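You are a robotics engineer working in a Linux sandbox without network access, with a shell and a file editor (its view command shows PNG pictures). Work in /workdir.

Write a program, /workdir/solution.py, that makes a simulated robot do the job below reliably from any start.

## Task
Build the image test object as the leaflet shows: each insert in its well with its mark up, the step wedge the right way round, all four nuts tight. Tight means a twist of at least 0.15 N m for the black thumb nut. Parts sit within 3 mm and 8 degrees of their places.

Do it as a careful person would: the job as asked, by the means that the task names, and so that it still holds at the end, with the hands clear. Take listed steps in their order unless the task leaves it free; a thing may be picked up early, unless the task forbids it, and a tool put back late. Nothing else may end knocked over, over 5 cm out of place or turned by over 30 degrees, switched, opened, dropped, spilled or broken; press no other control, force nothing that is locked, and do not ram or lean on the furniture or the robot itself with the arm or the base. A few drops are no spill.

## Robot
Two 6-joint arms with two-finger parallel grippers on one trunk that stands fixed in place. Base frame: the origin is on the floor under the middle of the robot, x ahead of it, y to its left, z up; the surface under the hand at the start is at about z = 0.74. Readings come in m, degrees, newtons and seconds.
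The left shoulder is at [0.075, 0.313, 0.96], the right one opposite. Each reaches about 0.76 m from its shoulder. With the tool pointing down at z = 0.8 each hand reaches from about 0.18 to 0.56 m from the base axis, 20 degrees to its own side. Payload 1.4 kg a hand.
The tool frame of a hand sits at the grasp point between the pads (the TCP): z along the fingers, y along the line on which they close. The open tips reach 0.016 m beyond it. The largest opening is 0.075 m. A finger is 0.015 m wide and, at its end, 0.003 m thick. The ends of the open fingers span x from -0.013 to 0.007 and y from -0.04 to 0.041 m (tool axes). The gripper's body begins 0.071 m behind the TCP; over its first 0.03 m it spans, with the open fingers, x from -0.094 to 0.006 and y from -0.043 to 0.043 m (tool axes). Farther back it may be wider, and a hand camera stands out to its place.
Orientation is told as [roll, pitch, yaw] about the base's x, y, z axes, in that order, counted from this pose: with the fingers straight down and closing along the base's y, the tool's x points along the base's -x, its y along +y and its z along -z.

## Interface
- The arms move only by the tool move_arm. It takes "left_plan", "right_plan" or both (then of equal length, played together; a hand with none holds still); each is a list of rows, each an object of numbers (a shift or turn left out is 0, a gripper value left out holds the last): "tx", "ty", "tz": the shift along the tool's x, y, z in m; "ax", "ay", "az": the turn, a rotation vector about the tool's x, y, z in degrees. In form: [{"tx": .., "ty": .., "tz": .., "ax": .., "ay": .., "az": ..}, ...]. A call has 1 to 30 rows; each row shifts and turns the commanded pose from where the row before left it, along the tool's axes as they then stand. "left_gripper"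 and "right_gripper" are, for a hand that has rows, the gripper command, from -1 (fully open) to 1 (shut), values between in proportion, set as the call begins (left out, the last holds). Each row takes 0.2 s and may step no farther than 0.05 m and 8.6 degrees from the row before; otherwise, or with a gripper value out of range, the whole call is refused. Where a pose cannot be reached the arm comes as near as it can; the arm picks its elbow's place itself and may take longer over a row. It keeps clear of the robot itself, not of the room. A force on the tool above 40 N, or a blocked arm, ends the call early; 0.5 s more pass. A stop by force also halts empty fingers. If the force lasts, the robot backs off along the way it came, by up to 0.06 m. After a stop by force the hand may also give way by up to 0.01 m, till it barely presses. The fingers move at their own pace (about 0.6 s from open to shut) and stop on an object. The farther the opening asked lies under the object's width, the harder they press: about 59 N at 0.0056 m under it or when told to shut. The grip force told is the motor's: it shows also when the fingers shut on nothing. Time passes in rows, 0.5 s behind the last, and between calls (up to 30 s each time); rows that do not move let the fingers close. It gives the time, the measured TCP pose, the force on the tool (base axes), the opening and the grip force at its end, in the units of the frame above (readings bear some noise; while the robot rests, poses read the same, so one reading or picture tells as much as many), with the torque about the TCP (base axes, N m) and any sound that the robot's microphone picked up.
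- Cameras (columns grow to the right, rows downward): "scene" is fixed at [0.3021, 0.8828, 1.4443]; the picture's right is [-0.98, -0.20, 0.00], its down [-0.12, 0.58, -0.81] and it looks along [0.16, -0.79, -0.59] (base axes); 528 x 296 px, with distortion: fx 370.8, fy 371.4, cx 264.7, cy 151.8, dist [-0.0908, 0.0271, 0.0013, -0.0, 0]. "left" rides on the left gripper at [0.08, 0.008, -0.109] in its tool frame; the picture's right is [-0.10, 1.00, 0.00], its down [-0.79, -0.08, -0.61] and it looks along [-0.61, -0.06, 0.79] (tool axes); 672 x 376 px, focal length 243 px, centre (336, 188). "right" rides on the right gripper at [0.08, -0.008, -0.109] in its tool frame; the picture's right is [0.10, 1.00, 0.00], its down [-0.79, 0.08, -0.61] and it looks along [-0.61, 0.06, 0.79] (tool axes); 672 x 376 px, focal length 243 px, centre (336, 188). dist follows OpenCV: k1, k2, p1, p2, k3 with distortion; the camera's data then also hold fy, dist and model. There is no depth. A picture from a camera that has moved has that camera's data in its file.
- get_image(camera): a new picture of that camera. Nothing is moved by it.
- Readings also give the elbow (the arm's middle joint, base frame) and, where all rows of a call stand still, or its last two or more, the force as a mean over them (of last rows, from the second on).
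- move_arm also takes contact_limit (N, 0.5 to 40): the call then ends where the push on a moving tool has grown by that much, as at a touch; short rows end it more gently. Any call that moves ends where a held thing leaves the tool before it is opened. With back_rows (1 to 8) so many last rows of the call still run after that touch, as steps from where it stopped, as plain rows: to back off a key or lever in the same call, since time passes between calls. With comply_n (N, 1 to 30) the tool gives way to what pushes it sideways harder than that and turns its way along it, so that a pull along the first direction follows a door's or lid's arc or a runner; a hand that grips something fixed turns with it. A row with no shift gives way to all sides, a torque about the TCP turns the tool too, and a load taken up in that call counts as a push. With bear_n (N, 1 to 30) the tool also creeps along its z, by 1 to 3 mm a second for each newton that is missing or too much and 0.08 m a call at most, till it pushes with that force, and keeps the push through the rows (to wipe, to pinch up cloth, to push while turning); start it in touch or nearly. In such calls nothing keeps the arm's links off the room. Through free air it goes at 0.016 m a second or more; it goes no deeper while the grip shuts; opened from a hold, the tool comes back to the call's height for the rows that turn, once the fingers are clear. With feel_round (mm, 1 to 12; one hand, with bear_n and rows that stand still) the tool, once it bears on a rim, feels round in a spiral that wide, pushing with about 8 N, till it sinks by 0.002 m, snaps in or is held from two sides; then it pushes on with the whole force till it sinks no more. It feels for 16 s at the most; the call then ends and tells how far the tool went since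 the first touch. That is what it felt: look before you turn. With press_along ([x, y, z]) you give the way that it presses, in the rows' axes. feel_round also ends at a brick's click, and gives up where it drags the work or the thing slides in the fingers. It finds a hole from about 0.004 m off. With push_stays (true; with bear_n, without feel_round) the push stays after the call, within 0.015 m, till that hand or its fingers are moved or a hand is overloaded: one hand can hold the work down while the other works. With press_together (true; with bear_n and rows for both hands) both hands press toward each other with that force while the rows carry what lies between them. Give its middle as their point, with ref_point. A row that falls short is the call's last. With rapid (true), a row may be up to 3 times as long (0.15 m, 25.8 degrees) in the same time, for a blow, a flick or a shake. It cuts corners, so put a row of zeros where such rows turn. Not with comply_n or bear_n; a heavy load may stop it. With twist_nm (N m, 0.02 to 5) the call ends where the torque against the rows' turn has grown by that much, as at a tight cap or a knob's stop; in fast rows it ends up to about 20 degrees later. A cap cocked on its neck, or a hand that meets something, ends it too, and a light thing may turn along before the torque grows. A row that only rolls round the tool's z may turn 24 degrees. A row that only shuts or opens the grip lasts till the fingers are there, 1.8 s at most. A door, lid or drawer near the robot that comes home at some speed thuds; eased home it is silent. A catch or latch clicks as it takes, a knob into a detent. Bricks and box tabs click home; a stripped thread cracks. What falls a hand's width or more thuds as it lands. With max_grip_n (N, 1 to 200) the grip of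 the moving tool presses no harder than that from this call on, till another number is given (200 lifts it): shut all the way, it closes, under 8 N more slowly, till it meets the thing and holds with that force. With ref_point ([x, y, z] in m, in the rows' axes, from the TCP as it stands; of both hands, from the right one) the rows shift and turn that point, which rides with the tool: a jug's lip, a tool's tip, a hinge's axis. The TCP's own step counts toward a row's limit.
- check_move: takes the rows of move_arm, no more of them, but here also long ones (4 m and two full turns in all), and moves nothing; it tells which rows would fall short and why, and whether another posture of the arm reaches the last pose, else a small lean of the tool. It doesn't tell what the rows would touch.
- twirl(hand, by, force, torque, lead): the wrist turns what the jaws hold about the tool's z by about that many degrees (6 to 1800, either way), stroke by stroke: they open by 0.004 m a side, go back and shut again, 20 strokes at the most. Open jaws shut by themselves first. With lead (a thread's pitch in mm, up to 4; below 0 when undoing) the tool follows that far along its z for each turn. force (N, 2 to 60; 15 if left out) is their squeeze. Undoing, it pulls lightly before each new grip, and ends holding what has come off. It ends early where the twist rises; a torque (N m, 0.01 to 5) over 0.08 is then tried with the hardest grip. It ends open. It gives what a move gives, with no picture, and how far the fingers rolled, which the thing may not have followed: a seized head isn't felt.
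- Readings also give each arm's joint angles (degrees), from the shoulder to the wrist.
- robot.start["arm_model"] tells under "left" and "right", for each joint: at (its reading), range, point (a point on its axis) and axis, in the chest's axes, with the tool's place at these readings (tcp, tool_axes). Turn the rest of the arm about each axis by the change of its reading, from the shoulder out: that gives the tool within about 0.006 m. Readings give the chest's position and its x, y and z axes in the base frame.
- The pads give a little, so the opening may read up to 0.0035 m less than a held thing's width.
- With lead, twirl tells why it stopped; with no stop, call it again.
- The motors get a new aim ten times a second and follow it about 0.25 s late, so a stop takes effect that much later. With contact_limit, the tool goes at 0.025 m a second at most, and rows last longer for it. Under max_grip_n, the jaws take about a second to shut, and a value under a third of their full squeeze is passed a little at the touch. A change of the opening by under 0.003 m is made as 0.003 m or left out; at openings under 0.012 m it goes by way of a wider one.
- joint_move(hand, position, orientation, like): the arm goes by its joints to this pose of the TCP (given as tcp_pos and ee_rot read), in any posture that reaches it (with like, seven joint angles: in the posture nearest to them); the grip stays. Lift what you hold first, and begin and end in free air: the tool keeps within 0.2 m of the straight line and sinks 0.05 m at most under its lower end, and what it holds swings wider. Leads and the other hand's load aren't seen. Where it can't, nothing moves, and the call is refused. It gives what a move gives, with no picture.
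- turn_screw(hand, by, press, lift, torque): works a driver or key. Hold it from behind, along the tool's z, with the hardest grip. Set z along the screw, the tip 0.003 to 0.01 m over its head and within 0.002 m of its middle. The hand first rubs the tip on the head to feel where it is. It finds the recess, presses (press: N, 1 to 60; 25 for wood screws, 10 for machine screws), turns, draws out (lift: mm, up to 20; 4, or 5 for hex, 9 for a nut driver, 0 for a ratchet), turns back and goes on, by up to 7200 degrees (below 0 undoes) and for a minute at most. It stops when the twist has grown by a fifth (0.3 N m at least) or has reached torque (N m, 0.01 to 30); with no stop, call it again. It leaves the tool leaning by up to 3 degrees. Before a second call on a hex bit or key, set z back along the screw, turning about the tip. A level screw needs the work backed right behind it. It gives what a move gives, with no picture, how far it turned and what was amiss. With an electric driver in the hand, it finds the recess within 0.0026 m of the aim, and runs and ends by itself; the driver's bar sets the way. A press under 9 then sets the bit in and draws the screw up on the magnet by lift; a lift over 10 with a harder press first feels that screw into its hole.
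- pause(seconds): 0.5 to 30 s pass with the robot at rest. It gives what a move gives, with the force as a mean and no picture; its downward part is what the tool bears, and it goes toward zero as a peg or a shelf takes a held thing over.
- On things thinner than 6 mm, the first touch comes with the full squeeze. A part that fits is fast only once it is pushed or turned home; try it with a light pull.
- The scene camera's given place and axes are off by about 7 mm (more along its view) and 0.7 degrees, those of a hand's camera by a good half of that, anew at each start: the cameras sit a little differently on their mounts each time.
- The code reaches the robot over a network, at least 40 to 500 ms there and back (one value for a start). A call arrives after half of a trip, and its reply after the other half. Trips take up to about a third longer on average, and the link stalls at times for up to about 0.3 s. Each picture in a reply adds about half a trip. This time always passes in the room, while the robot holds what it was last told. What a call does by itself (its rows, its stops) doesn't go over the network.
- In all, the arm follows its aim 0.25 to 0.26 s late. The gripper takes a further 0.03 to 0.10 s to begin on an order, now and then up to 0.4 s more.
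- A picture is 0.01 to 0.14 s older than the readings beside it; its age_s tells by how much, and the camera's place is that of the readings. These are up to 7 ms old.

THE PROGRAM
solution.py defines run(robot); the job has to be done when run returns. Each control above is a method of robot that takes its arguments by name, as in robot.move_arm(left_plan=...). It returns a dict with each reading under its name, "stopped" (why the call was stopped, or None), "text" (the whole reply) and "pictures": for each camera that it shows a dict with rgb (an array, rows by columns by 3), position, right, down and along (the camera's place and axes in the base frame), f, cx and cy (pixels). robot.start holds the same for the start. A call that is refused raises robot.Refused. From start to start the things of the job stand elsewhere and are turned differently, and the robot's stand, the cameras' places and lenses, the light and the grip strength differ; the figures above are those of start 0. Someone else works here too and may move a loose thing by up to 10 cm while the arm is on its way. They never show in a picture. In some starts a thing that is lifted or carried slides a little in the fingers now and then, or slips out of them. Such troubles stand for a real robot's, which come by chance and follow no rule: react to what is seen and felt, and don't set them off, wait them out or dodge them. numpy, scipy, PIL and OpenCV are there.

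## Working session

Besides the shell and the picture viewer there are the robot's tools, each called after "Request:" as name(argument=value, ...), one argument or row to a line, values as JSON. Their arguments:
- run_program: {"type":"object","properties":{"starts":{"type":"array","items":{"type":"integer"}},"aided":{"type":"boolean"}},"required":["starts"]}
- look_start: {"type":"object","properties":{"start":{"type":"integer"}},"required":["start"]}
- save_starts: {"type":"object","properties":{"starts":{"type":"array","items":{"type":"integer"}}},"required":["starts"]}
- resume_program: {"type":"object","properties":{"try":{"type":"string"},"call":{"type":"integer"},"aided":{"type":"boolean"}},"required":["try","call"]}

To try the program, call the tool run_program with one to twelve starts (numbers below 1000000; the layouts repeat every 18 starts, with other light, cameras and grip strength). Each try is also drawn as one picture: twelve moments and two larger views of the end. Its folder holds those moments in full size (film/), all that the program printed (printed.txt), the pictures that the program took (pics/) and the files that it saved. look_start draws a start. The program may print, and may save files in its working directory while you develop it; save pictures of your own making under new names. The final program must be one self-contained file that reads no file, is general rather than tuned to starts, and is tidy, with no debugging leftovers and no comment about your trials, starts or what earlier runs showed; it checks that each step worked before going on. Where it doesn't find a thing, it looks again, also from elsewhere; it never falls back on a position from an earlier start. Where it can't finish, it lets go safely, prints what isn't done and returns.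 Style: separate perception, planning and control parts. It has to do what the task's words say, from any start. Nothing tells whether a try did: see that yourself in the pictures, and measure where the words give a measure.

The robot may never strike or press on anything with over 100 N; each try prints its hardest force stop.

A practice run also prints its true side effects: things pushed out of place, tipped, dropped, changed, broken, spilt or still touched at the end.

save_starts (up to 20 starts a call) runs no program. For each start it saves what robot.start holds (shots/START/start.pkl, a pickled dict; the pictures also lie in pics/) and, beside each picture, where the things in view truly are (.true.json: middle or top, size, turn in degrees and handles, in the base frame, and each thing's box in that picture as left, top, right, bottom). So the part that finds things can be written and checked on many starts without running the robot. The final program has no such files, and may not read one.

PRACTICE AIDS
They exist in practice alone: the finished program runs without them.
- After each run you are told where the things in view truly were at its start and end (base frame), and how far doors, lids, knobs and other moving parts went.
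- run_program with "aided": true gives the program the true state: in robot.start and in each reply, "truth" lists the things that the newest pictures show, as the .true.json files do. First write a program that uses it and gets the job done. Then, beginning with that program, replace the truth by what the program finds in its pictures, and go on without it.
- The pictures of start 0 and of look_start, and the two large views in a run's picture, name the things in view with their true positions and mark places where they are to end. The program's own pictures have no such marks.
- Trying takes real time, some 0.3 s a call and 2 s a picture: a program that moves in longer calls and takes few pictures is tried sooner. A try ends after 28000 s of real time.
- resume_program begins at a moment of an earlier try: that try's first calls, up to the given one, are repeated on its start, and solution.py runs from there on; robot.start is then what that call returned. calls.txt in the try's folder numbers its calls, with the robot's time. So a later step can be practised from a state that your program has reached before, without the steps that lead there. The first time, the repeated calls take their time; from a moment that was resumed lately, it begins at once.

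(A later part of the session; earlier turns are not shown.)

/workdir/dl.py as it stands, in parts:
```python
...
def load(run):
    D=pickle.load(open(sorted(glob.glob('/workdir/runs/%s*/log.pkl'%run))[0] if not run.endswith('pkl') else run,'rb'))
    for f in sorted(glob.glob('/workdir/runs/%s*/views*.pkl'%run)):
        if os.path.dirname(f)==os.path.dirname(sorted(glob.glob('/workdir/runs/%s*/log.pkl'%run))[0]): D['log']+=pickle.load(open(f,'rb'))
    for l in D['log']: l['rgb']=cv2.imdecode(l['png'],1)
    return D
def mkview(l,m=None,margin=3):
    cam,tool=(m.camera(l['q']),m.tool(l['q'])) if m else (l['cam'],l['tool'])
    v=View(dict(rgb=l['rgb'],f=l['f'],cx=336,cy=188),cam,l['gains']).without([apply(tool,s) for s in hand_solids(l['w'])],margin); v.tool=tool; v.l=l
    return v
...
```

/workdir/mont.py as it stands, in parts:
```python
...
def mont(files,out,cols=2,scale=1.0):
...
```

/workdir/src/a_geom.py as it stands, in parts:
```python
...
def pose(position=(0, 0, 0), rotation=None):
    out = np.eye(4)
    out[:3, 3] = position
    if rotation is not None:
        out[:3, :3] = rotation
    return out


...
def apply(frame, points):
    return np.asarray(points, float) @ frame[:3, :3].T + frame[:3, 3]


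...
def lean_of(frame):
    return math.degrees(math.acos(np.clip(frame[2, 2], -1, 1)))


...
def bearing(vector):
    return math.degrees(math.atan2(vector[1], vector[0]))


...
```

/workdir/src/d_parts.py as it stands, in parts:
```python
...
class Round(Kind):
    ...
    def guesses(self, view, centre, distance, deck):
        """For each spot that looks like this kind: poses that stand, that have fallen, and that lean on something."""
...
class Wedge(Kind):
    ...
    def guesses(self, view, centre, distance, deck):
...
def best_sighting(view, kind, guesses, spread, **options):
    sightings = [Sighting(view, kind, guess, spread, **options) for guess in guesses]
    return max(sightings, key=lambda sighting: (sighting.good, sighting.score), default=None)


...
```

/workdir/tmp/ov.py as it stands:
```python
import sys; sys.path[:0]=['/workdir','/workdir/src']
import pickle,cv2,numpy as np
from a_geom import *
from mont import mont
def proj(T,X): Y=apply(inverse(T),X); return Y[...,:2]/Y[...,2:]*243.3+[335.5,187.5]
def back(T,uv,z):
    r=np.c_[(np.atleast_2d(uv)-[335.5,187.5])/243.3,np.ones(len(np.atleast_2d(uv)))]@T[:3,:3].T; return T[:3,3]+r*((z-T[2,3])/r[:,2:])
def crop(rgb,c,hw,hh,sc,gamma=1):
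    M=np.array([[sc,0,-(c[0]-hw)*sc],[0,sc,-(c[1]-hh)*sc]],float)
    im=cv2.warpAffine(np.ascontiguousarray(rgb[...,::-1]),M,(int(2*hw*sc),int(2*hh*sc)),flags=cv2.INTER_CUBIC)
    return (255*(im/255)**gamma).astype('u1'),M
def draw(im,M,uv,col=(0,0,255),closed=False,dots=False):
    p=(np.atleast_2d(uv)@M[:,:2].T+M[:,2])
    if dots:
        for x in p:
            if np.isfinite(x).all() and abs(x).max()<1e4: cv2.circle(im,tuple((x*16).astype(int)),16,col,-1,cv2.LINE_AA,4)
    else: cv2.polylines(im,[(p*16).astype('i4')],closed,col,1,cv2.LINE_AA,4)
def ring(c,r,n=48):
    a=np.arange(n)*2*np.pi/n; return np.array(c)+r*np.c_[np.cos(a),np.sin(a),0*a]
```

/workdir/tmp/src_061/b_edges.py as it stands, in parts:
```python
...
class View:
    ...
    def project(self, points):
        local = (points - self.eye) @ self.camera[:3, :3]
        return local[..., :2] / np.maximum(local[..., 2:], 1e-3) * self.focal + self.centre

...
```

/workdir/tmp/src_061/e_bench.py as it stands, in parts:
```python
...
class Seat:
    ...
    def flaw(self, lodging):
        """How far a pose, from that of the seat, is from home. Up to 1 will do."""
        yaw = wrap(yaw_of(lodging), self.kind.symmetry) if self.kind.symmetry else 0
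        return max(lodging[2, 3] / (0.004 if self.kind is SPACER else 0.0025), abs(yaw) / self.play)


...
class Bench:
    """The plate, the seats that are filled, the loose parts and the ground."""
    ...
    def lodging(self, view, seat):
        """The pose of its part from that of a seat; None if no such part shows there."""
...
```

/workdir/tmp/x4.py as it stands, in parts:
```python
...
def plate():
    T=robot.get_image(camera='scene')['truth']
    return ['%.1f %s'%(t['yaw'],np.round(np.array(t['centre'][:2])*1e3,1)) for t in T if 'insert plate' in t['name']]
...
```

View /workdir/tmp/m.png

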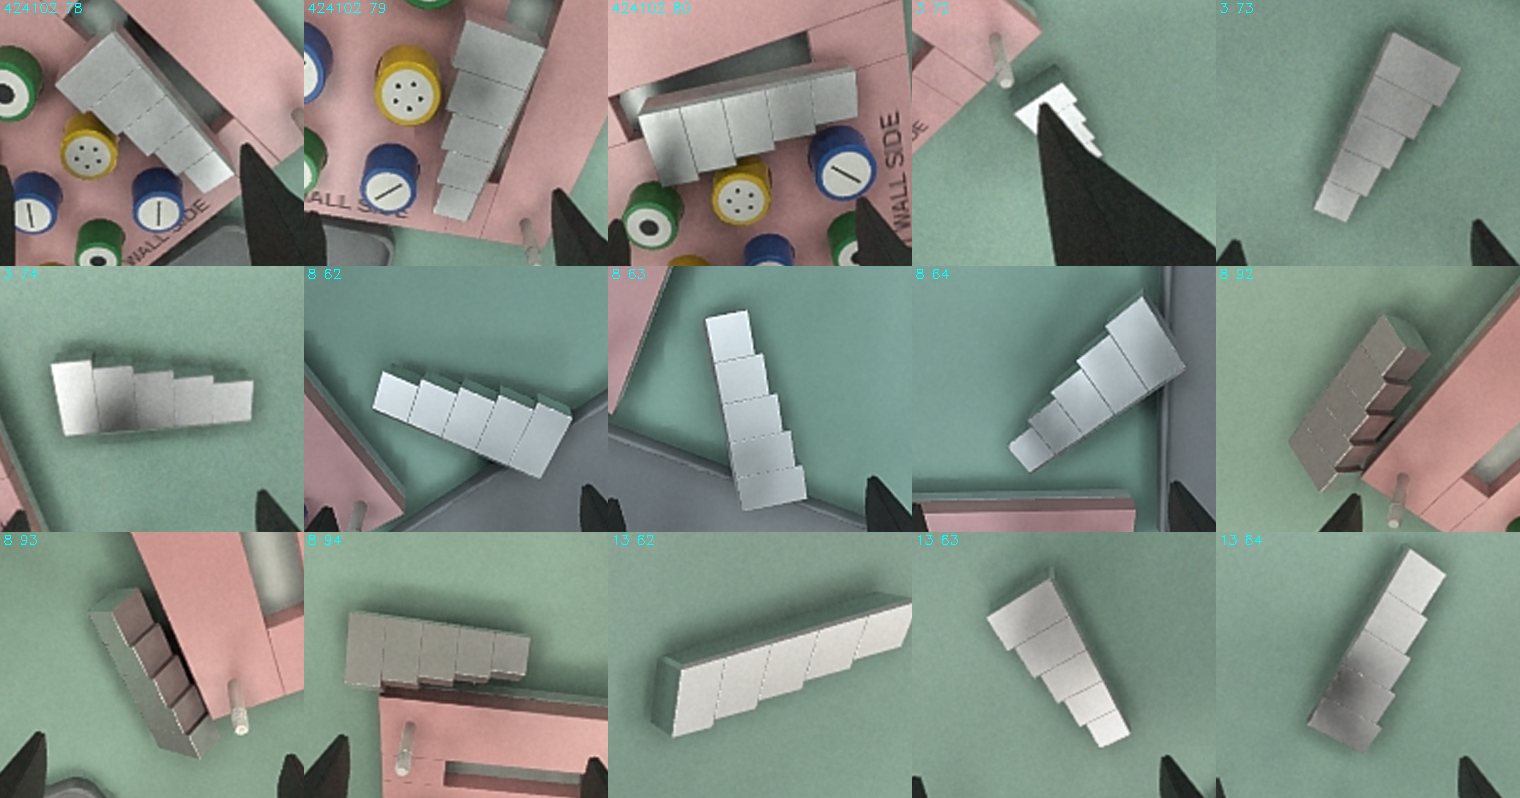

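```bash
cd /workdir && cat > tmp/w3.py <<'E'
from dl import *
for a in sys.argv[1:]:
    r,idx=a.split(':'); D=load(r); c=None
    for i,l in enumerate(D['log']):
        t=next((t for t in l['truth'] or [] if 'wedge' in t['name']),None)
        if t: c=np.array(t['centre']); T=t
        if str(i) in idx.split(','):
            v=mkview(l); print(r,i,T['yaw'],T['tilt'])
            for groups in WEDGE.guesses(v,c,0.05,PLATE_TOP if c[2]>.765 else None):
                for g,sp in zip(groups,([0.006, 0.006, 0.002, 0.3, 0.3, 6],[0.006, 0.006, 0.002, 0.3, 0.3, 20])):
                    s=best_sighting(v,WEDGE,g,sp); print('   ',(g[0][:3,3]-c)*1e3,(s.pose[:3,3]-c)*1e3,'y%.0f lean%.0f q%.2f c%.2f sh%.2f sc%.0f'%(bearing(s.pose[:3,1]),lean_of(s.pose),s.quality,s.colour,s.share,s.score))
E
./r w3 062_start424102:78,79,80 062_start3:73,74 062_start8:62,63,64,94 062_start13:62,63,64; ./sl 062_start3 249 335 | head -30
```

```text
062_start424102 78 90.0 90
    [-4.5  6.   5. ] [-2.48  8.83  5.38] y-6 lean0 q0.49 c0.88 sh0.94 sc23
    [-2.23  6.91 -1.  ] [-3.28  2.4  -0.84] y170 lean90 q0.60 c1.00 sh1.00 sc48
    [-55.5 -82.5   5. ] [-55.63 -83.18   8.62] y-87 lean0 q0.32 c0.43 sh0.89 sc-1
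    [-52.29 -88.16  -1.  ] [-52.26 -89.48  -2.83] y84 lean90 q0.42 c0.38 sh0.86 sc5
    [ 18. -81.   5.] [ 19.4  -77.69   2.95] y-97 lean0 q0.43 c0.44 sh0.92 sc6
    [ 24.18 -86.6   -1.  ] [ 21.11 -89.37  -0.07] y-79 lean90 q0.42 c0.29 sh0.93 sc4
    [ 21. -21.   5.] [ 23.58 -25.18  -0.55] y-99 lean0 q0.40 c0.61 sh0.99 sc7
    [ 27.3  -24.18  -1.  ] [ 31.23 -25.78  -3.01] y-96 lean90 q0.43 c0.40 sh0.98 sc7
062_start424102 79 90.0 90
    [-19.5 -84.    5. ] [-17.86 -83.84   3.24] y93 lean0 q0.27 c0.41 sh1.00 sc-4
    [-14.14 -86.51  -1.  ] [-13.6  -86.31  -4.11] y98 lean90 q0.25 c0.30 sh1.00 sc-4
    [ 18.  -79.5   5. ] [ 21.61 -82.73  -2.03] y-81 lean0 q0.33 c0.31 sh1.00 sc-0
    [ 24.89 -81.83  -1.  ] [ 28.7  -82.44  -2.56] y-92 lean90 q0.36 c0.57 sh1.00 sc3
    [-6.   7.5  5. ] [-6.37  5.23 10.14] y175 lean0 q0.42 c1.00 sh1.00 sc17
    [-2.56 11.67 -1.  ] [-2.46  3.76 -1.22] y168 lean90 q0.50 c1.00 sh1.00 sc31
    [  1.5 -79.5   5. ] [  2.4  -79.1    7.17] y-50 lean0 q0.29 c0.40 sh1.00 sc-3
    [  7.02 -79.9   -1.  ] [  5.07 -78.56   1.88] y-56 lean90 q0.31 c0.30 sh1.00 sc-1
062_start424102 80 90.0 90
    [-52.5 -82.5   5. ] [-51.27 -82.84   7.63] y-88 lean0 q0.37 c0.42 sh1.00 sc3
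    [-52.23 -88.25  -1.  ] [-49.38 -85.26  -0.97] y-93 lean90 q0.38 c0.40 sh1.00 sc3
    [-1.5 10.5  5. ] [-1.96 10.05  3.04] y-5 lean0 q0.58 c1.00 sh1.00 sc45
    [-1.64 11.47 -1.  ] [-2.37  2.78 -1.56] y-8 lean90 q0.67 c1.00 sh1.00 sc61
    [-15.  -82.5   5. ] [-13.2  -84.49   7.3 ] y-86 lean0 q0.35 c0.42 sh1.00 sc1
    [-13.21 -88.25  -1.  ] [-11.44 -87.96  -2.15] y-93 lean90 q0.39 c0.40 sh1.00 sc4
    [  4.5 -37.5   5. ] [  3.15 -40.41   1.07] y-144 lean0 q0.36 c0.33 sh0.97 sc2
    [  2.15 -39.13  -1.  ] [  4.62 -43.04  -4.07] y-149 lean90 q0.33 c0.30 sh0.98 sc0
062_start3 73 -40.0 90
    [-3.33 -0.78  6.  ] [-3.56 -1.84 12.3 ] y-178 lean0 q0.65 c1.00 sh1.00 sc55
    [-1.57  3.31  0.  ] [-0.17  5.81 -1.35] y1 lean90 q0.58 c1.00 sh1.00 sc44
    [-27.92  23.81   6.  ] [-27.44  23.61   5.13] y85 lean0 q0.26 c0.50 sh1.00 sc-7
    [-24.04  25.77   0.  ] [-24.4   24.36  -0.15] y82 lean90 q0.22 c0.37 sh1.00 sc-8
062_start3 74 -40.0 90
    [0.01 6.22 6.  ] [-0.28  5.54  3.66] y-7 lean0 q0.39 c1.00 sh1.00 sc9
    [0.56 7.25 0.  ] [ 0.97  4.35 -0.13] y-179 lean90 q0.58 c1.00 sh1.00 sc44
    [30.75  0.07  6.  ] [29.35  0.4   5.06] y168 lean0 q0.28 c0.65 sh1.00 sc-6
    [32.4   0.89  0.  ] [30.13 -1.62 -2.32] y-178 lean90 q0.42 c0.37 sh1.00 sc6
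    [-26.11 -16.83   6.  ] [-25.92 -18.72   3.2 ] y-87 lean0 q0.28 c0.51 sh1.00 sc-5
    [-24.04 -19.59   0.  ] [-32.34 -18.98  -2.39] y-88 lean90 q0.28 c0.49 sh1.00 sc-5
    [-26.11  29.27   6.  ] [-27.1   25.32   2.1 ] y89 lean0 q0.25 c0.51 sh0.94 sc-7
    [-24.04  28.19   0.  ] [-22.32  27.37   0.35] y-86 lean90 q0.25 c0.55 sh0.94 sc-8
062_start8 62 -176.0 96
    [6.13 2.1  0.  ] [ 9.27 -2.31 -3.42] y38 lean0 q0.60 c1.00 sh1.00 sc43
    [ 6.65  3.05 -6.  ] [ 5.54  2.63 -2.6 ] y33 lean90 q0.69 c1.00 sh1.00 sc65
    [ -98.37 -103.94    0.  ] [ -96.33 -104.4    -1.36] y-5 lean0 q0.19 c0.17 sh1.00 sc-4
    [ -99.68 -106.1    -6.  ] [ -97.32 -111.46   -6.37] y179 lean90 q0.31 c0.27 sh1.00 sc-1
    [ -54.  -100.5    4. ] [ -54.39 -103.1     1.47] y2 lean0 q0.35 c0.39 sh1.00 sc1
    [ -53.71 -102.66   -2.  ] [ -52.83 -110.28   -2.82] y-175 lean90 q0.32 c0.40 sh1.00 sc-1
    [ -24.  -100.5    4. ] [-24.76 -97.23   5.95] y9 lean0 q0.31 c0.40 sh0.88 sc-1
    [ -22.6  -102.66   -2.  ] [ -25.65 -109.89   -2.87] y-2 lean90 q0.29 c0.40 sh0.98 sc-3
062_start8 63 -176.0 96
    [ 5.87 -0.76  0.  ] [ 8.12 -2.03 -3.87] y36 lean0 q0.55 c1.00 sh1.00 sc37
    [ 5.99  2.65 -6.  ] [ 3.98  2.06 -4.52] y35 lean90 q0.48 c1.00 sh1.00 sc28
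    [  4.5 -91.5   4. ] [  4.97 -92.51   1.8 ] y50 lean0 q0.29 c0.57 sh0.86 sc-3
    [  3.95 -92.19  -2.  ] [  2.68 -90.86  -1.57] y50 lean90 q0.26 c0.43 sh0.90 sc-6
062_start8 64 -176.0 96
    [7.74 1.62 0.  ] [ 7.98 -2.83 -3.37] y37 lean0 q0.58 c1.00 sh1.00 sc40
    [ 6.17  1.85 -6.  ] [ 5.5   1.57 -5.11] y34 lean90 q0.74 c1.00 sh1.00 sc73
    [ -25.5 -100.5    4. ] [ -27.49 -101.      3.62] y170 lean0 q0.35 c0.40 sh1.00 sc1
    [ -26.34 -103.34   -2.  ] [ -28.05 -101.94   -1.55] y-2 lean90 q0.32 c0.43 sh1.00 sc-1
    [100.5 -39.    4. ] [101.13 -40.42   4.33] y-167 lean0 q0.13 c1.00 sh0.95 sc-32
    [104.25 -39.6   -2.  ] [102.76 -42.65  -1.16] y7 lean90 q0.23 c1.00 sh0.97 sc-18
    [ 10.81 -87.49   0.  ] [ 10.57 -90.79  -0.33] y54 lean0 q0.30 c0.39 sh1.00 sc-2
    [  8.98 -90.8   -6.  ] [ 15.23 -92.37  -6.29] y-143 lean90 q0.21 c0.12 sh1.00 sc-3
062_start8 94 -94.0 50
    [ 9.29 -6.78  0.  ] [ 7.37 -5.92  0.18] y3 lean0 q0.49 c1.00 sh1.00 sc25
    [ 9.2  -0.51 -6.  ] [ 8.15 -4.16 -3.11] y-2 lean90 q0.56 c1.00 sh1.00 sc41
062_start13 62 -105.0 90
    [-5.49 -0.05  6.  ] [-8.12 -2.54 11.23] y-120 lean0 q0.42 c1.00 sh1.00 sc14
    [-2.82  3.63  0.  ] [ 5.12  1.72 -1.1 ] y-124 lean90 q0.64 c1.00 sh1.00 sc55
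062_start13 63 -105.0 90
    [-2.96  1.04  6.  ] [-4.7   1.46 10.23] y-125 lean0 q0.55 c1.00 sh1.00 sc39
    [-3.24  4.11  0.  ] [ 4.21  1.73 -1.62] y-124 lean90 q0.63 c1.00 sh1.00 sc53
062_start13 64 -105.0 90
    [4.69 4.65 6.  ] [ 5.4   2.95 -1.05] y-116 lean0 q0.44 c1.00 sh1.00 sc17
    [2.16 3.65 0.  ] [ 5.46  2.93 -0.44] y-124 lean90 q0.54 c1.00 sh1.00 sc37
[249] X DROP 2 [35.3 7.6 85.2] ([0.453, 0.082, 0.748], -40.0, 90, [0.74, 0.756]) view 75
[252] move rise<free_hand<recover 3 miss [-0.6 0.2 -3.6 0.3 0.3 -0.] w75.0 z826.4
[254] plate search<recover n153 q0.71 d[0.8 -0.2 0.2 -0. -0. 0.] err[2.1 3.2 1.1 0.3 0. 0.2]
[256] plate search<recover None None 
[258] plate search<recover n210 q0.83 d[-1. -1.1 -1.2 -0.4 0.1 -0.1] err[1.1 2.1 -0.1 -0.1 0.1 0.1]
[260] plate search<recover n256 q0.86 d[0.1 0.7 -1.1 0.2 -0.2 -0.] err[1.2 2.8 -1.1 0.1 -0.1 0.1]
[260] searched step wedge [(array([45. , 8.4, 76.]), 0, np.float64(0.6))]
[260] grasp 0 step wedge [45. 8.4 76.] ('L', 0, False)
[261] move travel<take 8 miss [0.2 -0.8 1.4 0.1 -0.1 -0.2] w34.8 z803.5
[262] confirm step wedge False d [0. 0. 0. 0. 0. 0.] err [-2.9 1.6 12.2]
[262] X setback the step wedge is not where it was
[265] move rise<free_hand<recover 4 miss [-0.5 1.1 -1.7 0.1 0.2 0.1] w42.0 z828.3
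[267] plate search<recover n168 q0.75 d[0.5 0.1 1.6 0.2 0. 0.2] err[1.7 3. 0.4 0.3 -0. 0.3]
[269] plate search<recover None None 
[271] plate search<recover n180 q0.84 d[0.4 -0.4 -0.4 -0.4 0.1 -0.1] err[2. 2.6 0.1 -0.1 0.1 0.2]
[273] plate search<recover n268 q0.91 d[-0.9 0.3 -1.2 0.1 -0.1 -0.1] err[1.2 2.9 -1.2 -0. 0. 0.1]
[275] plate search<recover None None 
[277] plate search<recover None None 
[279] plate search<recover None None 
[281] plate search<recover None None 
[283] plate search<recover n173 q0.86 d[0.6 -0.3 0.2 0.3 -0. 0.1] err[1.7 2.6 -0.9 0.3 -0. 0.2]
[286] plate tour<use n268 q0.76 d[-1.5 0.1 1.3 -0.2 0. -0.1] err[0.2 2.6 0.4 0. 0. 0.1]
[288] plate tour<use n243 q0.71 d[-0. -0.2 -0.1 0. 0.1 -0.1] err[2. 2.1 -0.1 0. 0.1 0.]
[290] plate tour<use n303 q0.81 d[-0.7 0.8 0.2 -0.2 0.1 -0.1] err[1.3 3.2 0.2 -0.2 0.1 -0.]
[292] plate tour<use n253 q0.74 d[-0.3 -0.7 0.4 -0.1 0.3 0.1] err[1.6 1.6 0.4 -0.1 0.3 0.2]
[294] plate tour<use n228 q0.72 d[-0. -0.2 0.5 -0.1 -0.1 0.1] err[2. 2.2 0.5 -0.1 -0.1 0.2]
[294] tour right 5 misfit 0.37 [0.2 0.3 0.2 -0.5 -0.3 -0.5 0.1 0.1 0.1 -0.1 -0.1 0. -0.6 -0.7 0.4 -0. -0.7 0.1 -0.4 -0.1]
[296] plate search<recover n266 q0.83 d[-1.3 -0.3 -0.5 -0.3 0.2 -0.1] err[0.7 2. -0.5 -0.3 0.2 -0.]
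[298] plate search<recover None None 
[300] plate search<recover None None 
```

```bash
cd /workdir && cat > tmp/w4.py <<'E'
from dl import *
ims=[]
for a in sys.argv[1:]:
    r,idx=a.split(':'); D=load(r); c=None
    for i,l in enumerate(D['log']):
        t=next((t for t in l['truth'] or [] if 'wedge' in t['name']),None)
        if t: c=np.array(t['centre']); T=t
        if str(i) in idx.split(','):
            v=mkview(l)
            s=max((best_sighting(v,WEDGE,g[1],[0.006, 0.006, 0.002, 0.3, 0.3, 20]) for g in WEDGE.guesses(v,c,0.05,PLATE_TOP if c[2]>.765 else None)),key=lambda s:s.score)
            f=Fit([v],WEDGE.shape,s.pose,[0.006, 0.006, 0.002, 0.3, 0.3, 20]); m=f.matches[0]
            im,M=crop(l['rgb'],v.project(c),66,62,3.8); p=v.project(apply(f.pose,m.local))
            draw(im,M,p[f.agree>.5],(0,200,0),dots=True); draw(im,M,p[f.agree<=.5],(0,0,255),dots=True); ims.append(im); print(r,i,f.quality)
mont(ims,'tmp/m.png',3,1)
E
./r w4 062_start3:73,74 062_start8:63 062_start13:62,63,64
```

```text
062_start3 73 0.5735269434512289
062_start3 74 0.5652222285085692
062_start8 63 0.48760330578512395
062_start13 62 0.7137530947577082
062_start13 63 0.5867768595041323
062_start13 64 0.45731192292268497
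```

View /workdir/tmp/m.png

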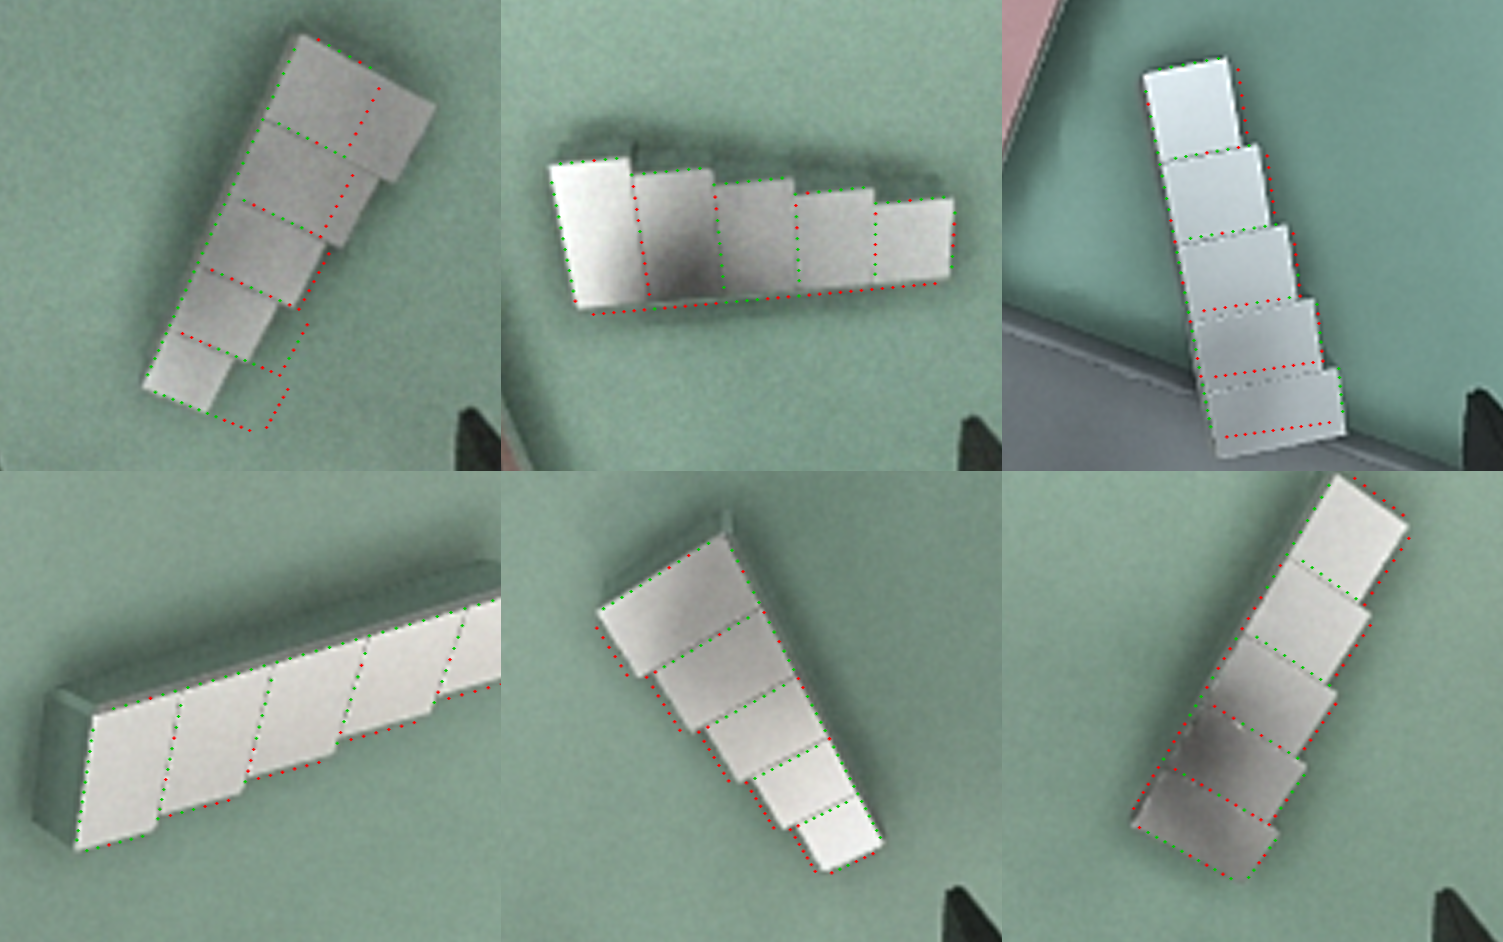

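```bash
cd /workdir && ./sl 062_start8 246 350 | grep -v " plate " | cut -c1-120; echo; ./sl 062_start424102 246 331 | grep -v " plate \|rise<" | cut -c1-120
```

```text
[246] confirm step wedge False d [0. 0. 0. 0. 0. 0.] err [5.7 1.5 -5.]
[246] X setback the step wedge is not where it was
[249] move rise<free_hand<recover 5 miss [0.5 -0.5 -0.1 0. -0.1 0.1] w49.9 z829.9
[256] searched step wedge [(array([38.4, 13.1, 74.8]), 90, np.float64(0.4))]
[256] grasp 90 step wedge [38.4 13.1 74.8] ('R', 90, array([28.8, -48.]))
[258] move travel<take 26 miss [-0.8 0.3 -1.7 -0.1 0.2 0.1] w43.9 z783.7
[259] confirm step wedge False d [0. 0. 0. 0. 0. 0.] err [6.1 1.9 -5.9]
[260] move slide<take 6 miss [0.7 -0.2 -0.4 0. -0. -0.] w43.9 z759.6
[261] close w24.4 26.9
[263] move travel<set_down 34 miss [-3.1 0.5 -1.6 0.1 0.5 -0.2] w24.4 z773.2
[264] move slide<set_down 5 miss [-0.7 1.1 1.5 0.1 0.1 0.2] w24.4 z758.3
[267] X righting move
[267] grasp 90 step wedge [28.7 -47.9 74.7] ('R', 62, array([33.6, -56.]))
[268] move travel<take 23 miss [0.3 0.3 0.5 0.1 -0.1 0.] w74.9 z783.5
[269] confirm step wedge True d [-5.1 16.2 1.2 -0. 0. -1.6] err [2.2 11.3 -0.3]
[269] grasp 90 step wedge [28.2 -46.3 74.8] ('R', 62, array([35.2, -52.8]))
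[270] move travel<take 8 miss [-2.1 1.7 -2.4 0.3 0.4 -0.2] w74.9 z781.9
[271] confirm step wedge True d [0. 0.3 -0.6 -0. -0.1 0.1] err [2.2 11.5 -0.9]
[272] move slide<take 6 miss [-0.4 -2.4 15.2 -1.4 1.3 0.4] w74.9 z773.8
[273] move slide<take 7 miss [-0.7 -2.9 15.9 -1.6 1.5 0.8] w74.9 z773.5
[274] close w0.0 28.2
[274] X setback the fingers missed the step wedge
[277] move rise<free_hand<recover 5 miss [0.9 -0.5 -0.2 -0.1 -0.3 -0.] w20.0 z829.8
[287] searched step wedge [(array([28. , -49.7, 75.4]), 0, np.float64(0.7))]
[287] grasp 0 step wedge [28. -49.7 75.4] ('R', 0, array([33.6, -19.2]))
[288] move travel<take 9 miss [-1.4 -0.3 0.4 0. 0.1 -0.3] w34.8 z796.2
[289] confirm step wedge True d [5.5 2.6 -5.7 116.3 47.3 126.2] err [7.1 -4. 0.3]
[289] grasp 90 step wedge [28.5 -49.4 74.8] ('R', 62, array([35.2, -46.4]))
[290] move travel<take 20 miss [-1.7 1.6 -1.5 0.4 0.1 0.1] w74.9 z783.4
[291] confirm step wedge True d [-0.2 1.2 -0.7 -0. 0. -0.1] err [6.9 -2.9 -0.5]
[292] move slide<take 6 miss [2.9 -2. 5. -1. -0.3 0.1] w74.9 z764.0
[293] move slide<take 4 miss [0.6 -1.5 1.9 -0.5 -0. 0.3] w74.9 z759.8
[294] close w71.5 28.7
[295] move travel<set_down 24 miss [-1.3 -0.4 -2. 0.1 0.5 0.] w71.5 z773.2
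[296] move slide<set_down 4 miss [3.7 -2. 2.7 -0.5 -1.1 -0.2] w71.5 z760.0
[299] X righting move
[299] grasp 0 step wedge [35.6 -46.6 75.6] ('R', 0, False)
[300] move travel<take 22 miss [1. 1.5 -1.5 0. 0. 0.2] w35.1 z796.4
[301] confirm step wedge True d [-7. 4.9 -1.3 -0.1 0.1 -0.5] err [8.8 -2.1 0.6]
[302] move slide<take 8 miss [0.1 -1. -0.5 0.1 -0.2 -0.] w35.1 z769.1
[303] close w15.6 29.2
[305] CHAOS drop step wedge [34.9 -10. 85.]
[306] close w0.0 0.0
[314] X DROP 1 [34.9 -10. 85.] ([0.366, -0.135, 0.754], -94.0, 50, [0.739, 0.77]) view 95
[317] height None q0.38 c0.50 s0.79 true [55.6 44.1 -10. -1.]
[319] height 0.1 yaw -0.3 q0.61 c0.80 s1.00 true [55.6 44.1 -10. -1.]
[319] searched step wedge []
[319] grasp 0 step wedge [33.3 -7.7 76.3] ('R', 0, False)
[320] move travel<take 6 miss [0.7 1.4 2.2 0.2 -0.1 0.1] w34.6 z807.4
[321] height 2.0 yaw -0.1 q0.63 c0.80 s1.00 true [55.6 44.1 -10. -1.]
[321] confirm step wedge True d [-4.8 -0.4 2.1 0.3 8. -0.3] err [-38.2 57.7 11.3]
[322] move slide<take 8 miss [-0.1 -0.3 1.7 -0.1 -0.2 0.3] w34.6 z781.3
[323] close w0.0 45.5
[323] X setback the fingers missed the step wedge
[326] move rise<free_hand<recover 5 miss [-1.1 -0.6 -2.3 -0.1 0.1 -0.] w20.0 z827.7
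[327] height -2.7 yaw -179.6 q0.60 c1.00 s0.94 true [55.6 44.1 -10. -1.]
[329] height 1.3 yaw -0.4 q0.63 c0.80 s1.00 true [55.6 44.1 -10. -1.]
[331] height None q0.28 c0.00 s1.00 true [55.6 44.1 -10. -1.]
[331] searched step wedge [(array([33. , -7.7, 76.1]), 1, 1.0)]
[331] grasp 1 step wedge [33. -7.7 76.1] ('R', 0, array([33.6, -19.2]))
[332] move travel<take 16 miss [-0.7 -0. -0.4 -0.3 -0. -0.1] w35.1 z802.0
[333] height -1.0 yaw -0.2 q0.57 c0.80 s1.00 true [55.6 44.1 -10. -1.]
[333] confirm step wedge True d [-3.8 -0.1 1.8 11.9 -0.7 179.] err [-39.3 58.2 8.5]
[333] grasp 8 step wedge [32.7 -7.7 76.3] ('R', 10, False)
[334] move travel<take 6 miss [-0.8 0.1 0.6 -0.1 -0. 0.1] w35.1 z800.0
[335] height 1.2 yaw -0.1 q0.62 c0.80 s1.00 true [55.6 44.1 -10. -1.]
[335] confirm step wedge True d [-0.4 -0.9 2. 0. 1.4 -0.1] err [-39.6 57.3 10.6]
[336] move slide<take 6 miss [0.4 0.9 0.6 0.2 -0.1 -0.1] w35.1 z780.4
[337] close w0.0 35.1
[337] X setback the fingers missed the step wedge
[340] move rise<free_hand<recover 5 miss [0.2 0.4 -2.7 -0.2 0.3 -0.] w20.0 z827.3
[341] height 4.2 yaw -0.3 q0.62 c0.80 s0.91 true [55.6 44.1 -10. -1.]
[343] height 0.4 yaw -0.6 q0.61 c0.80 s1.00 true [55.6 44.1 -10. -1.]
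[343] searched step wedge []
[343] grasp 0 step wedge [33.2 -7.7 76.3] ('R', 0, False)
[344] move travel<take 6 miss [-0.3 1.1 -0.9 0.3 0.1 -0.] w35.6 z804.2
[345] height 4.9 yaw -0.5 q0.60 c0.80 s1.00 true [55.6 44.1 -10. -1.]
[345] confirm step wedge True d [-1. -1.5 5.3 -0.1 0.1 -0.8] err [-35. 57. 14.4]
[346] move slide<take 7 miss [-0.5 0.5 0.4 0. -0. 0.2] w35.6 z783.8
[347] close w0.0 17.5
[347] X setback the fingers missed the step wedge
[350] move rise<free_hand<recover 5 miss [-0.8 -0.4 -1.4 -0. 0.1 0.1] w20.0 z828.6

[246] X DROP 0 [33.2 4. 84.4] ([0.35, 0.024, 0.769], 90.0, 90, [0.761, 0.777]) view 81
[250] height None q0.46 c1.00 s1.00 true [-12.9 -10.4 5. 2.]
[252] height 6.7 yaw 179.9 q0.49 c0.90 s1.00 true [-12.9 -10.4 5. 2.]
[254] height None q0.35 c0.71 s1.00 true [-12.9 -10.4 5. 2.]
[254] searched step wedge [(array([33. , 4.1, 77.]), 8, 1.0)]
[254] grasp 8 step wedge [33. 4.1 77.] ('R', 0, array([32. , -25.6]))
[256] move travel<take 20 miss [0.5 1.5 1.3 0.2 -0.1 0.1] w34.1 z809.2
[257] height 1.9 yaw 179.9 q0.57 c0.90 s1.00 true [-12.9 -10.4 5. 2.]
[257] confirm step wedge True d [3.9 -2.7 -4.7 0.1 1.1 -0.2] err [-16.3 14.3 -3.5]
[258] move slide<take 7 miss [1.4 2.3 13.2 0.6 -0.3 0.1] w34.1 z792.9
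[259] move slide<take 7 miss [0.8 1.7 14.5 0.6 -0.4 0.] w23.3 z793.2
[260] close w0.0 40.1
[260] X setback the fingers missed the step wedge
[264] height None q0.54 c1.00 s0.90 true [-8.9 -9.2 5. 7.]
[266] height 4.1 yaw 179.7 q0.54 c1.00 s1.00 true [-8.9 -9.2 5. 7.]
[268] height None q0.41 c1.00 s1.00 true [-8.9 -9.2 5. 7.]
[268] searched step wedge [(array([33.2, 3.9, 76.7]), 9, 1.0)]
[268] grasp 9 step wedge [33.2 3.9 76.7] ('R', 0, array([32. , -25.6]))
[269] move travel<take 18 miss [0.4 1. -1. 0.2 -0.1 0.1] w34.0 z803.3
[270] height None q0.55 c1.00 s1.00 true [-8.9 -9.2 5. 7.]
[270] confirm step wedge True d [3.4 -0.6 -10.3 2. -11.2 -5.1] err [-13.5 10.7 -12.]
[270] grasp 4 step wedge [33.5 3.9 75.7] None
[270] grasp 4 step wedge [33.5 3.9 75.7] None
[270] X setback no step wedge can be reached
[274] height 3.3 yaw 179.8 q0.49 c0.99 s1.00 true [-8.9 -9.2 5. 7.]
[276] height 3.6 yaw 179.9 q0.49 c0.98 s1.00 true [-8.9 -9.2 5. 7.]
[278] height None q0.41 c1.00 s1.00 true [-8.9 -9.2 5. 7.]
[278] searched step wedge [(array([33.3, 4. , 76.7]), 8, 1.0)]
[278] grasp 8 step wedge [33.3 4. 76.7] ('R', 0, array([33.6, -25.6]))
[279] move travel<take 18 miss [-0.4 -0.9 -0.1 -0.2 0.1 0.] w34.0 z804.3
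[280] height None q0.61 c0.98 s1.00 true [-8.9 -9.2 5. 7.]
[280] confirm step wedge False d [0. 0. 0. 0. 0. 0.] err [-16.4 12.1 -2.2]
[280] X setback the step wedge is not where it was
[284] height 2.9 yaw 179.8 q0.53 c1.00 s1.00 true [-8.9 -9.2 5. 7.]
[286] height 2.3 yaw 179.6 q0.61 c1.00 s1.00 true [-8.9 -9.2 5. 7.]
[288] height None q0.44 c1.00 s1.00 true [-8.9 -9.2 5. 7.]
[288] searched step wedge [(array([33.3, 4.1, 76.6]), 8, 1.0)]
[288] grasp 8 step wedge [33.3 4.1 76.6] ('R', 0, array([33.6, -25.6]))
[289] move travel<take 18 miss [1. 1.4 0.9 0.4 -0.3 -0.1] w33.4 z804.6
[290] height None q0.56 c0.98 s1.00 true [-8.9 -9.2 5. 7.]
[290] confirm step wedge False d [0. 0. 0. 0. 0. 0.] err [-16.4 12.7 -2.6]
[290] X setback the step wedge is not where it was
[294] height None q0.49 c0.96 s1.00 true [-8.9 -9.2 5. 7.]
[296] height 7.7 yaw 0.2 q0.52 c0.90 s1.00 true [-8.9 -9.2 5. 7.]
[298] height None q0.39 c1.00 s1.00 true [-8.9 -9.2 5. 7.]
[298] searched step wedge [(array([34.7, 3.9, 77.1]), 8, 1.0)]
[298] grasp 8 step wedge [34.7 3.9 77.1] ('L', 0, False)
[300] move travel<take 15 miss [-1.9 1.2 0.3 -0.2 0.3 -0.1] w34.0 z809.4
[301] height -2.4 yaw -179.8 q0.54 c0.89 s1.00 true [-8.9 -9.2 5. 7.]
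[301] confirm step wedge True d [-9.9 2.8 -11. 1.5 -0.2 179.9] err [-11.9 13.8 -8.8]
[301] grasp 9 step wedge [33.7 4.2 76.] ('R', 10, array([33.6, -25.6]))
[303] move travel<take 20 miss [-1.9 -0.6 0.1 -0.4 0.1 0.4] w34.1 z797.0
[304] height 3.0 yaw -179.9 q0.62 c0.90 s1.00 true [-8.9 -9.2 5. 7.]
[304] confirm step wedge True d [-4.2 -2.9 6.2 0.1 -0.5 -0.3] err [-16.1 10.9 -2.5]
[305] move slide<take 6 miss [0.1 -0.1 0.1 -0. -0. -0.2] w34.2 z781.9
[306] close w24.2 29.7
[306] X setback the fingers missed the step wedge
[310] height 8.0 yaw 0.8 q0.60 c1.00 s1.00 true [-3.9 -9.1 5. -25.]
[312] height 7.5 yaw 0.8 q0.68 c1.00 s1.00 true [-3.9 -9.1 5. -25.]
[314] height 3.4 yaw 1.9 q0.48 c1.00 s1.00 true [-3.9 -9.1 5. -25.]
[314] searched step wedge [(array([34.6, 4.1, 77.1]), 7, 1.0)]
[314] grasp 7 step wedge [34.6 4.1 77.1] ('L', 0, False)
[316] move travel<take 17 miss [2.2 -1.4 0.3 -0. 0.1 -0.] w34.0 z809.6
[317] height 7.7 yaw -0.2 q0.60 c1.00 s1.00 true [-3.9 -9.1 5. -25.]
[317] confirm step wedge True d [0.2 0.4 -1.1 -0.3 -0.4 -0.9] err [-2.4 8.7 1.3]
[318] move slide<take 6 miss [0.4 -0.8 1.9 -0.1 -0.1 0.1] w34.0 z786.5
[319] close w24.0 30.6
[319] X setback the fingers missed the step wedge
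[323] height 7.5 yaw 0.3 q0.51 c1.00 s1.00 true [-0.9 -9. 5. -18.]
[325] height None q0.41 c1.00 s1.00 true [-0.9 -9. 5. -18.]
[327] height 4.7 yaw 3.6 q0.47 c1.00 s1.00 true [-0.9 -9. 5. -18.]
[327] searched step wedge [(array([34.7, 4.3, 77.1]), 8, 1.0)]
[327] grasp 8 step wedge [34.7 4.3 77.1] ('L', 0, False)
[328] move travel<take 16 miss [0.8 -0.8 1.6 -0. -0.3 0.1] w33.0 z810.0
[329] height 9.6 yaw 1.5 q0.51 c1.00 s1.00 true [-0.9 -9. 5. -18.]
[329] confirm step wedge True d [-2.1 -1. 1.8 0.3 0.4 1.1] err [-4.4 6.1 3.5]
[330] move slide<take 6 miss [0.3 -0.4 0.3 -0. -0.1 -0.] w33.0 z787.1
[331] close w24.1 30.8
[331] X setback the fingers missed the step wedge
[331] X STUCK
```

```bash
cd /workdir && nproc; ls -d runs/*/views00.pkl | sed 's/runs.//; s/.views.*//' | tr '\n' ' '; cat > tmp/w5.py <<'E'
from dl import *
from multiprocessing import Pool
# collects wedge views: each entry = log row + true wedge
def one(r):
    try: D=load(r)
    except Exception as e: return []
    out=[]; last=None; seen=0
    for i,l in enumerate(D['log']):
        if l.get('truth') is None or 'filled' not in l: return []
        t=next((t for t in l['truth'] if 'wedge' in t['name']),None)
        if len(l['filled'])>13: break
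        if l['held']=='step wedge': last=None; continue
        last=t or last
        l=dict(l,run=r,i=i,t=last,vis=t is not None); l.pop('rgb'); out.append(l)
    return out
R=[f.split('/')[-2] for f in sorted(glob.glob('/workdir/runs/*/views00.pkl'))]
A=[]
for r in R:
    if int(r[:3])>=33: A+=one(r)
print(len(A),len({l['run'] for l in A}))
os.makedirs('/tmp/w',exist_ok=True); pickle.dump(A,open('/tmp/w/all.pkl','wb'))
E
time ./r w5
```

```text
2
033_start23 033_start24 034_start23 035_start23 036_start10 036_start11 036_start12 036_start7 036_start8 036_start9 037_start13 037_start14 037_start15 037_start16 037_start17 037_start9 038_start0 038_start1 038_start16 038_start2 038_start3 038_start4 039_start10 039_start15 039_start5 039_start6 039_start7 039_start8 040_start10 040_start15 040_start5 040_start6 040_start7 040_start8 041_start15 042_start15 043_start15 045_start11 046_start11098 046_start13116 046_start14125 046_start15134 046_start16143 046_start17152 046_start18161 046_start271828 046_start31415 046_start777 046_start8071 046_start999999 047_start14125 047_start15134 047_start17152 048_start20000 048_start20001 048_start20002 048_start20003 048_start20004 048_start20005 048_start20006 048_start20007 050_start46071 051_start46071 053_start14125 055_start14125 056_start318093 056_start320110 056_start70002 056_start72019 056_start76053 056_start82104 056_start90172 056_start92189 058_start14125 059_start318093 059_start320110 059_start70002 059_start76053 059_start90172 059_start92189 060_start320110 060_start70002 060_start76053 060_start92189 062_start13 062_start3 062_start424102 062_start8 ./r: line 2: 13508 Killed                     python3 -c "import sys; sys.path[:0]=['/workdir','/workdir/src']; sys.argv=sys.argv[1:]; exec(open('tmp/'+sys.argv[0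]+'.py').read())" "$@"

real	2m55.836s
user	0m47.367s
sys	0m53.551s
```

```bash
cd /workdir && cat > tmp/w5.py <<'E'
from dl import *
def one(r):
    out=[]; last=None
    for f in sorted(glob.glob('/workdir/runs/%s/views*.pkl'%r))[:2 if r<'062' else 99]:
      for l in pickle.load(open(f,'rb')):
        if l.get('truth') is None or 'filled' not in l: return []
        t=next((t for t in l['truth'] if 'wedge' in t['name']),None)
        if len(l['filled'])>11: break
        if l['held']=='step wedge': last=None
        else: last=t or last
        out.append(dict(l,run=r,i=len(out),t=last,vis=t is not None))
    return out
os.makedirs('/tmp/w',exist_ok=True); n=0
for f in sorted(glob.glob('/workdir/runs/*/views00.pkl')):
    r=f.split('/')[-2]
    if r[:3] in sys.argv[1:]:
        A=one(r)
        if len(A)>45 or r>'062': pickle.dump(A,open('/tmp/w/%s.pkl'%r,'wb')); n+=1
print(n)
E
time ./r w5 038 039 046 048 056 062; ls /tmp/w | wc -l
cat > tmp/w6.py <<'E'
from dl import *
import e_bench
BS=[None]
def bs(*a,**k): BS[0]=best_sighting(*a,**k); return BS[0]
e_bench.best_sighting=bs
out=[]
for f in sorted(glob.glob('/tmp/w/0*.pkl')):
    A=pickle.load(open(f,'rb')); neg=[];pos=[]
    for l in A:
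        if l.get('fit') is None or l['held']=='step wedge' or len(l['filled'])<7: continue
        b=Bench(); b.plate=l['fit']; seat=b.seats[9]; b.filled=[b.seats[i] for i in l['filled'] if i!=9]+[seat]
        c=(b.plate@seat.frame)[:3,3]
        d=np.linalg.norm(c-l['t']['centre']) if l['t'] else (0 if 9 in l['filled'] and l['run']<'062' else 1)
        v=mkview(l); px=v.project(c)
        if not(20<px[0]<650 and 15<px[1]<230): continue
        r=b.lodging(v,seat); s=BS[0]
        out.append((l['run'],l['i'],0 if d<.009 else 1 if d<.04 else 2,r is not None,r is not None and seat.flaw(r)<1,s.quality,s.colour,s.share,s.score,'inspect' in l['tag']))
pickle.dump(out,open('/tmp/w/lod.pk','wb'))
X=np.array([o[2:] for o in out],float)
for n,m in (('seated inspect',(X[:,0]==0)&(X[:,7]>0)),('seated other',(X[:,0]==0)&(X[:,7]==0)&(X[:,5]>.7)),('near',X[:,0]==1),('empty',X[:,0]==2)):
    print(n,m.sum(),'found',X[m,1].sum(),'home',X[m,2].sum(),'q',np.percentile(X[m,3],[0,5,25,50,75,95,100]),'c',np.percentile(X[m,4],[0,5,50,95,100]))
print([(o[0][4:],o[1],round(o[5],2),round(o[6],2),round(o[7],2)) for o in out if o[2]==2 and o[3]])
E
time ./r w6 | sed 's/np.float[0-9]*//g' | cut -c1-2500
```

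```text
43
44
real	0m4.421s
user	0m1.285s
sys	0m2.053s
Traceback (most recent call last):
  File "<string>", line 1, in <module>
    import sys; sys.path[:0]=['/workdir','/workdir/src']; sys.argv=sys.argv[1:]; exec(open('tmp/'+sys.argv[0]+'.py').read())
                                                                                 ~~~~^^^^^^^^^^^^^^^^^^^^^^^^^^^^^^^^^^^^^^^
  File "<string>", line 14, in <module>
  File "/workdir/dl.py", line 17, in mkview
    v=View(dict(rgb=l['rgb'],f=l['f'],cx=336,cy=188),cam,l['gains']).without([apply(tool,s) for s in hand_solids(l['w'])],margin); v.tool=tool; v.l=l
                    ~^^^^^^^
KeyError: 'rgb'

real	0m0.421s
user	0m0.512s
sys	0m0.066s
```

```bash
cd /workdir && sed -i "s/v=View(dict(rgb=l\['rgb'\],/v=View(dict(rgb=l['rgb'] if 'rgb' in l else cv2.imdecode(l['png'],1),/" dl.py && time ./r w6 | sed 's/np.float[0-9]*//g' | cut -c1-2500
```

```text
seated inspect 26 found 26.0 home 25.0 q [0.74 0.76 0.81 0.83 0.87 0.94 0.94] c [0.92 1.   1.   1.   1.  ]
seated other 26 found 26.0 home 26.0 q [0.61 0.63 0.71 0.78 0.86 0.94 0.98] c [0.98 0.99 1.   1.   1.  ]
near 50 found 37.0 home 20.0 q [0.35 0.41 0.5  0.6  0.79 0.93 0.98] c [0.71 0.9  1.   1.   1.  ]
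empty 274 found 60.0 home 14.0 q [0.1  0.16 0.28 0.4  0.52 0.63 0.76] c [0.   0.   0.19 1.   1.  ]
[('start6', 54, (0.76), (0.98), (0.29)), ('start6', 59, (0.47), (0.6), (0.81)), ('start6', 60, (0.45), (0.58), (0.95)), ('start6', 69, (0.46), (0.99), (0.73)), ('start6', 70, (0.52), (0.53), (0.84)), ('start6', 74, (0.48), (0.58), (0.92)), ('start6', 79, (0.51), (0.57), (0.84)), ('start6', 83, (0.54), (0.57), (0.84)), ('start6', 90, (0.58), (0.8), (0.94)), ('start6', 93, (0.62), (1.0), (0.62)), ('start6', 104, (0.65), (1.0), (1.0)), ('start6', 114, (0.51), (0.56), (0.87)), ('start7', 65, (0.46), (1.0), (0.42)), ('start7', 72, (0.64), (1.0), (0.9)), ('start8', 74, (0.47), (1.0), (0.65)), ('start8', 78, (0.5), (0.58), (1.0)), ('start8', 80, (0.49), (1.0), (0.68)), ('start8', 83, (0.5), (0.74), (0.87)), ('start8', 97, (0.7), (0.99), (1.0)), ('start8', 99, (0.64), (0.8), (1.0)), ('start14125', 54, (0.62), (1.0), (0.39)), ('start16143', 56, (0.52), (1.0), (0.37)), ('start999999', 56, (0.57), (0.99), (0.35)), ('start20002', 53, (0.64), (1.0), (0.62)), ('start20003', 70, (0.53), (0.8), (0.96)), ('start20003', 71, (0.47), (1.0), (0.97)), ('start20004', 73, (0.6), (0.97), (0.4)), ('start20005', 57, (0.47), (0.63), (0.56)), ('start20005', 59, (0.51), (0.8), (1.0)), ('start20005', 60, (0.57), (0.6), (1.0)), ('start20006', 58, (0.57), (0.99), (0.4)), ('start20007', 67, (0.57), (0.94), (0.39)), ('start318093', 54, (0.58), (0.99), (0.4)), ('start92189', 57, (0.54), (1.0), (0.4)), ('start13', 56, (0.59), (0.61), (0.4)), ('start13', 75, (0.57), (0.8), (1.0)), ('start13', 120, (0.65), (0.96), (1.0)), ('start3', 77, (0.58), (0.71), (1.0)), ('start3', 89, (0.56), (0.79), (0.89)), ('start424102', 75, (0.56), (0.8), (0.98)), ('start424102', 76, (0.54), (0.8), (0.9)), ('start8', 57, (0.45), (0.59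), (1.0)), ('start8', 69, (0.56), (0.8), (0.92)), ('start8', 87, (0.62), (1.0), (1.0)), ('start8', 96, (0.61), (0.8), (1.0)), ('start8', 97, (0.63), (0.8), (1.0)), ('start8', 98, (0.6), (1.0), (0.94)), ('start8', 99, (0.63), (0.8), (1.0)), ('start8', 101, (0.57), (0.8), (1.0)), ('start8', 102, (0.62), (0.8), (1.0)), ('start8', 103, (0.62), (0.8), (0.91)), ('start8', 104, (0.61), (0.8), (1.0)), ('start8', 105, (0.6), (0.8), (1.0)), ('start8', 107, (0.56), (0.8), (1.0)), ('start8', 109, (0.59), (0.8), (1.0)), ('start8', 110, (0.6), (1.0), (0.98)), ('start8', 111, (0.59), (0.8), (1.0)), ('start8', 112, (0.61), (1.0), (0.95)), ('start8', 115, (0.59), (0.8), (1.0)), ('start8', 117, (0.58), (0.8), (1.0))]
real	0m34.458s
user	0m34.369s
sys	0m0.197s
```

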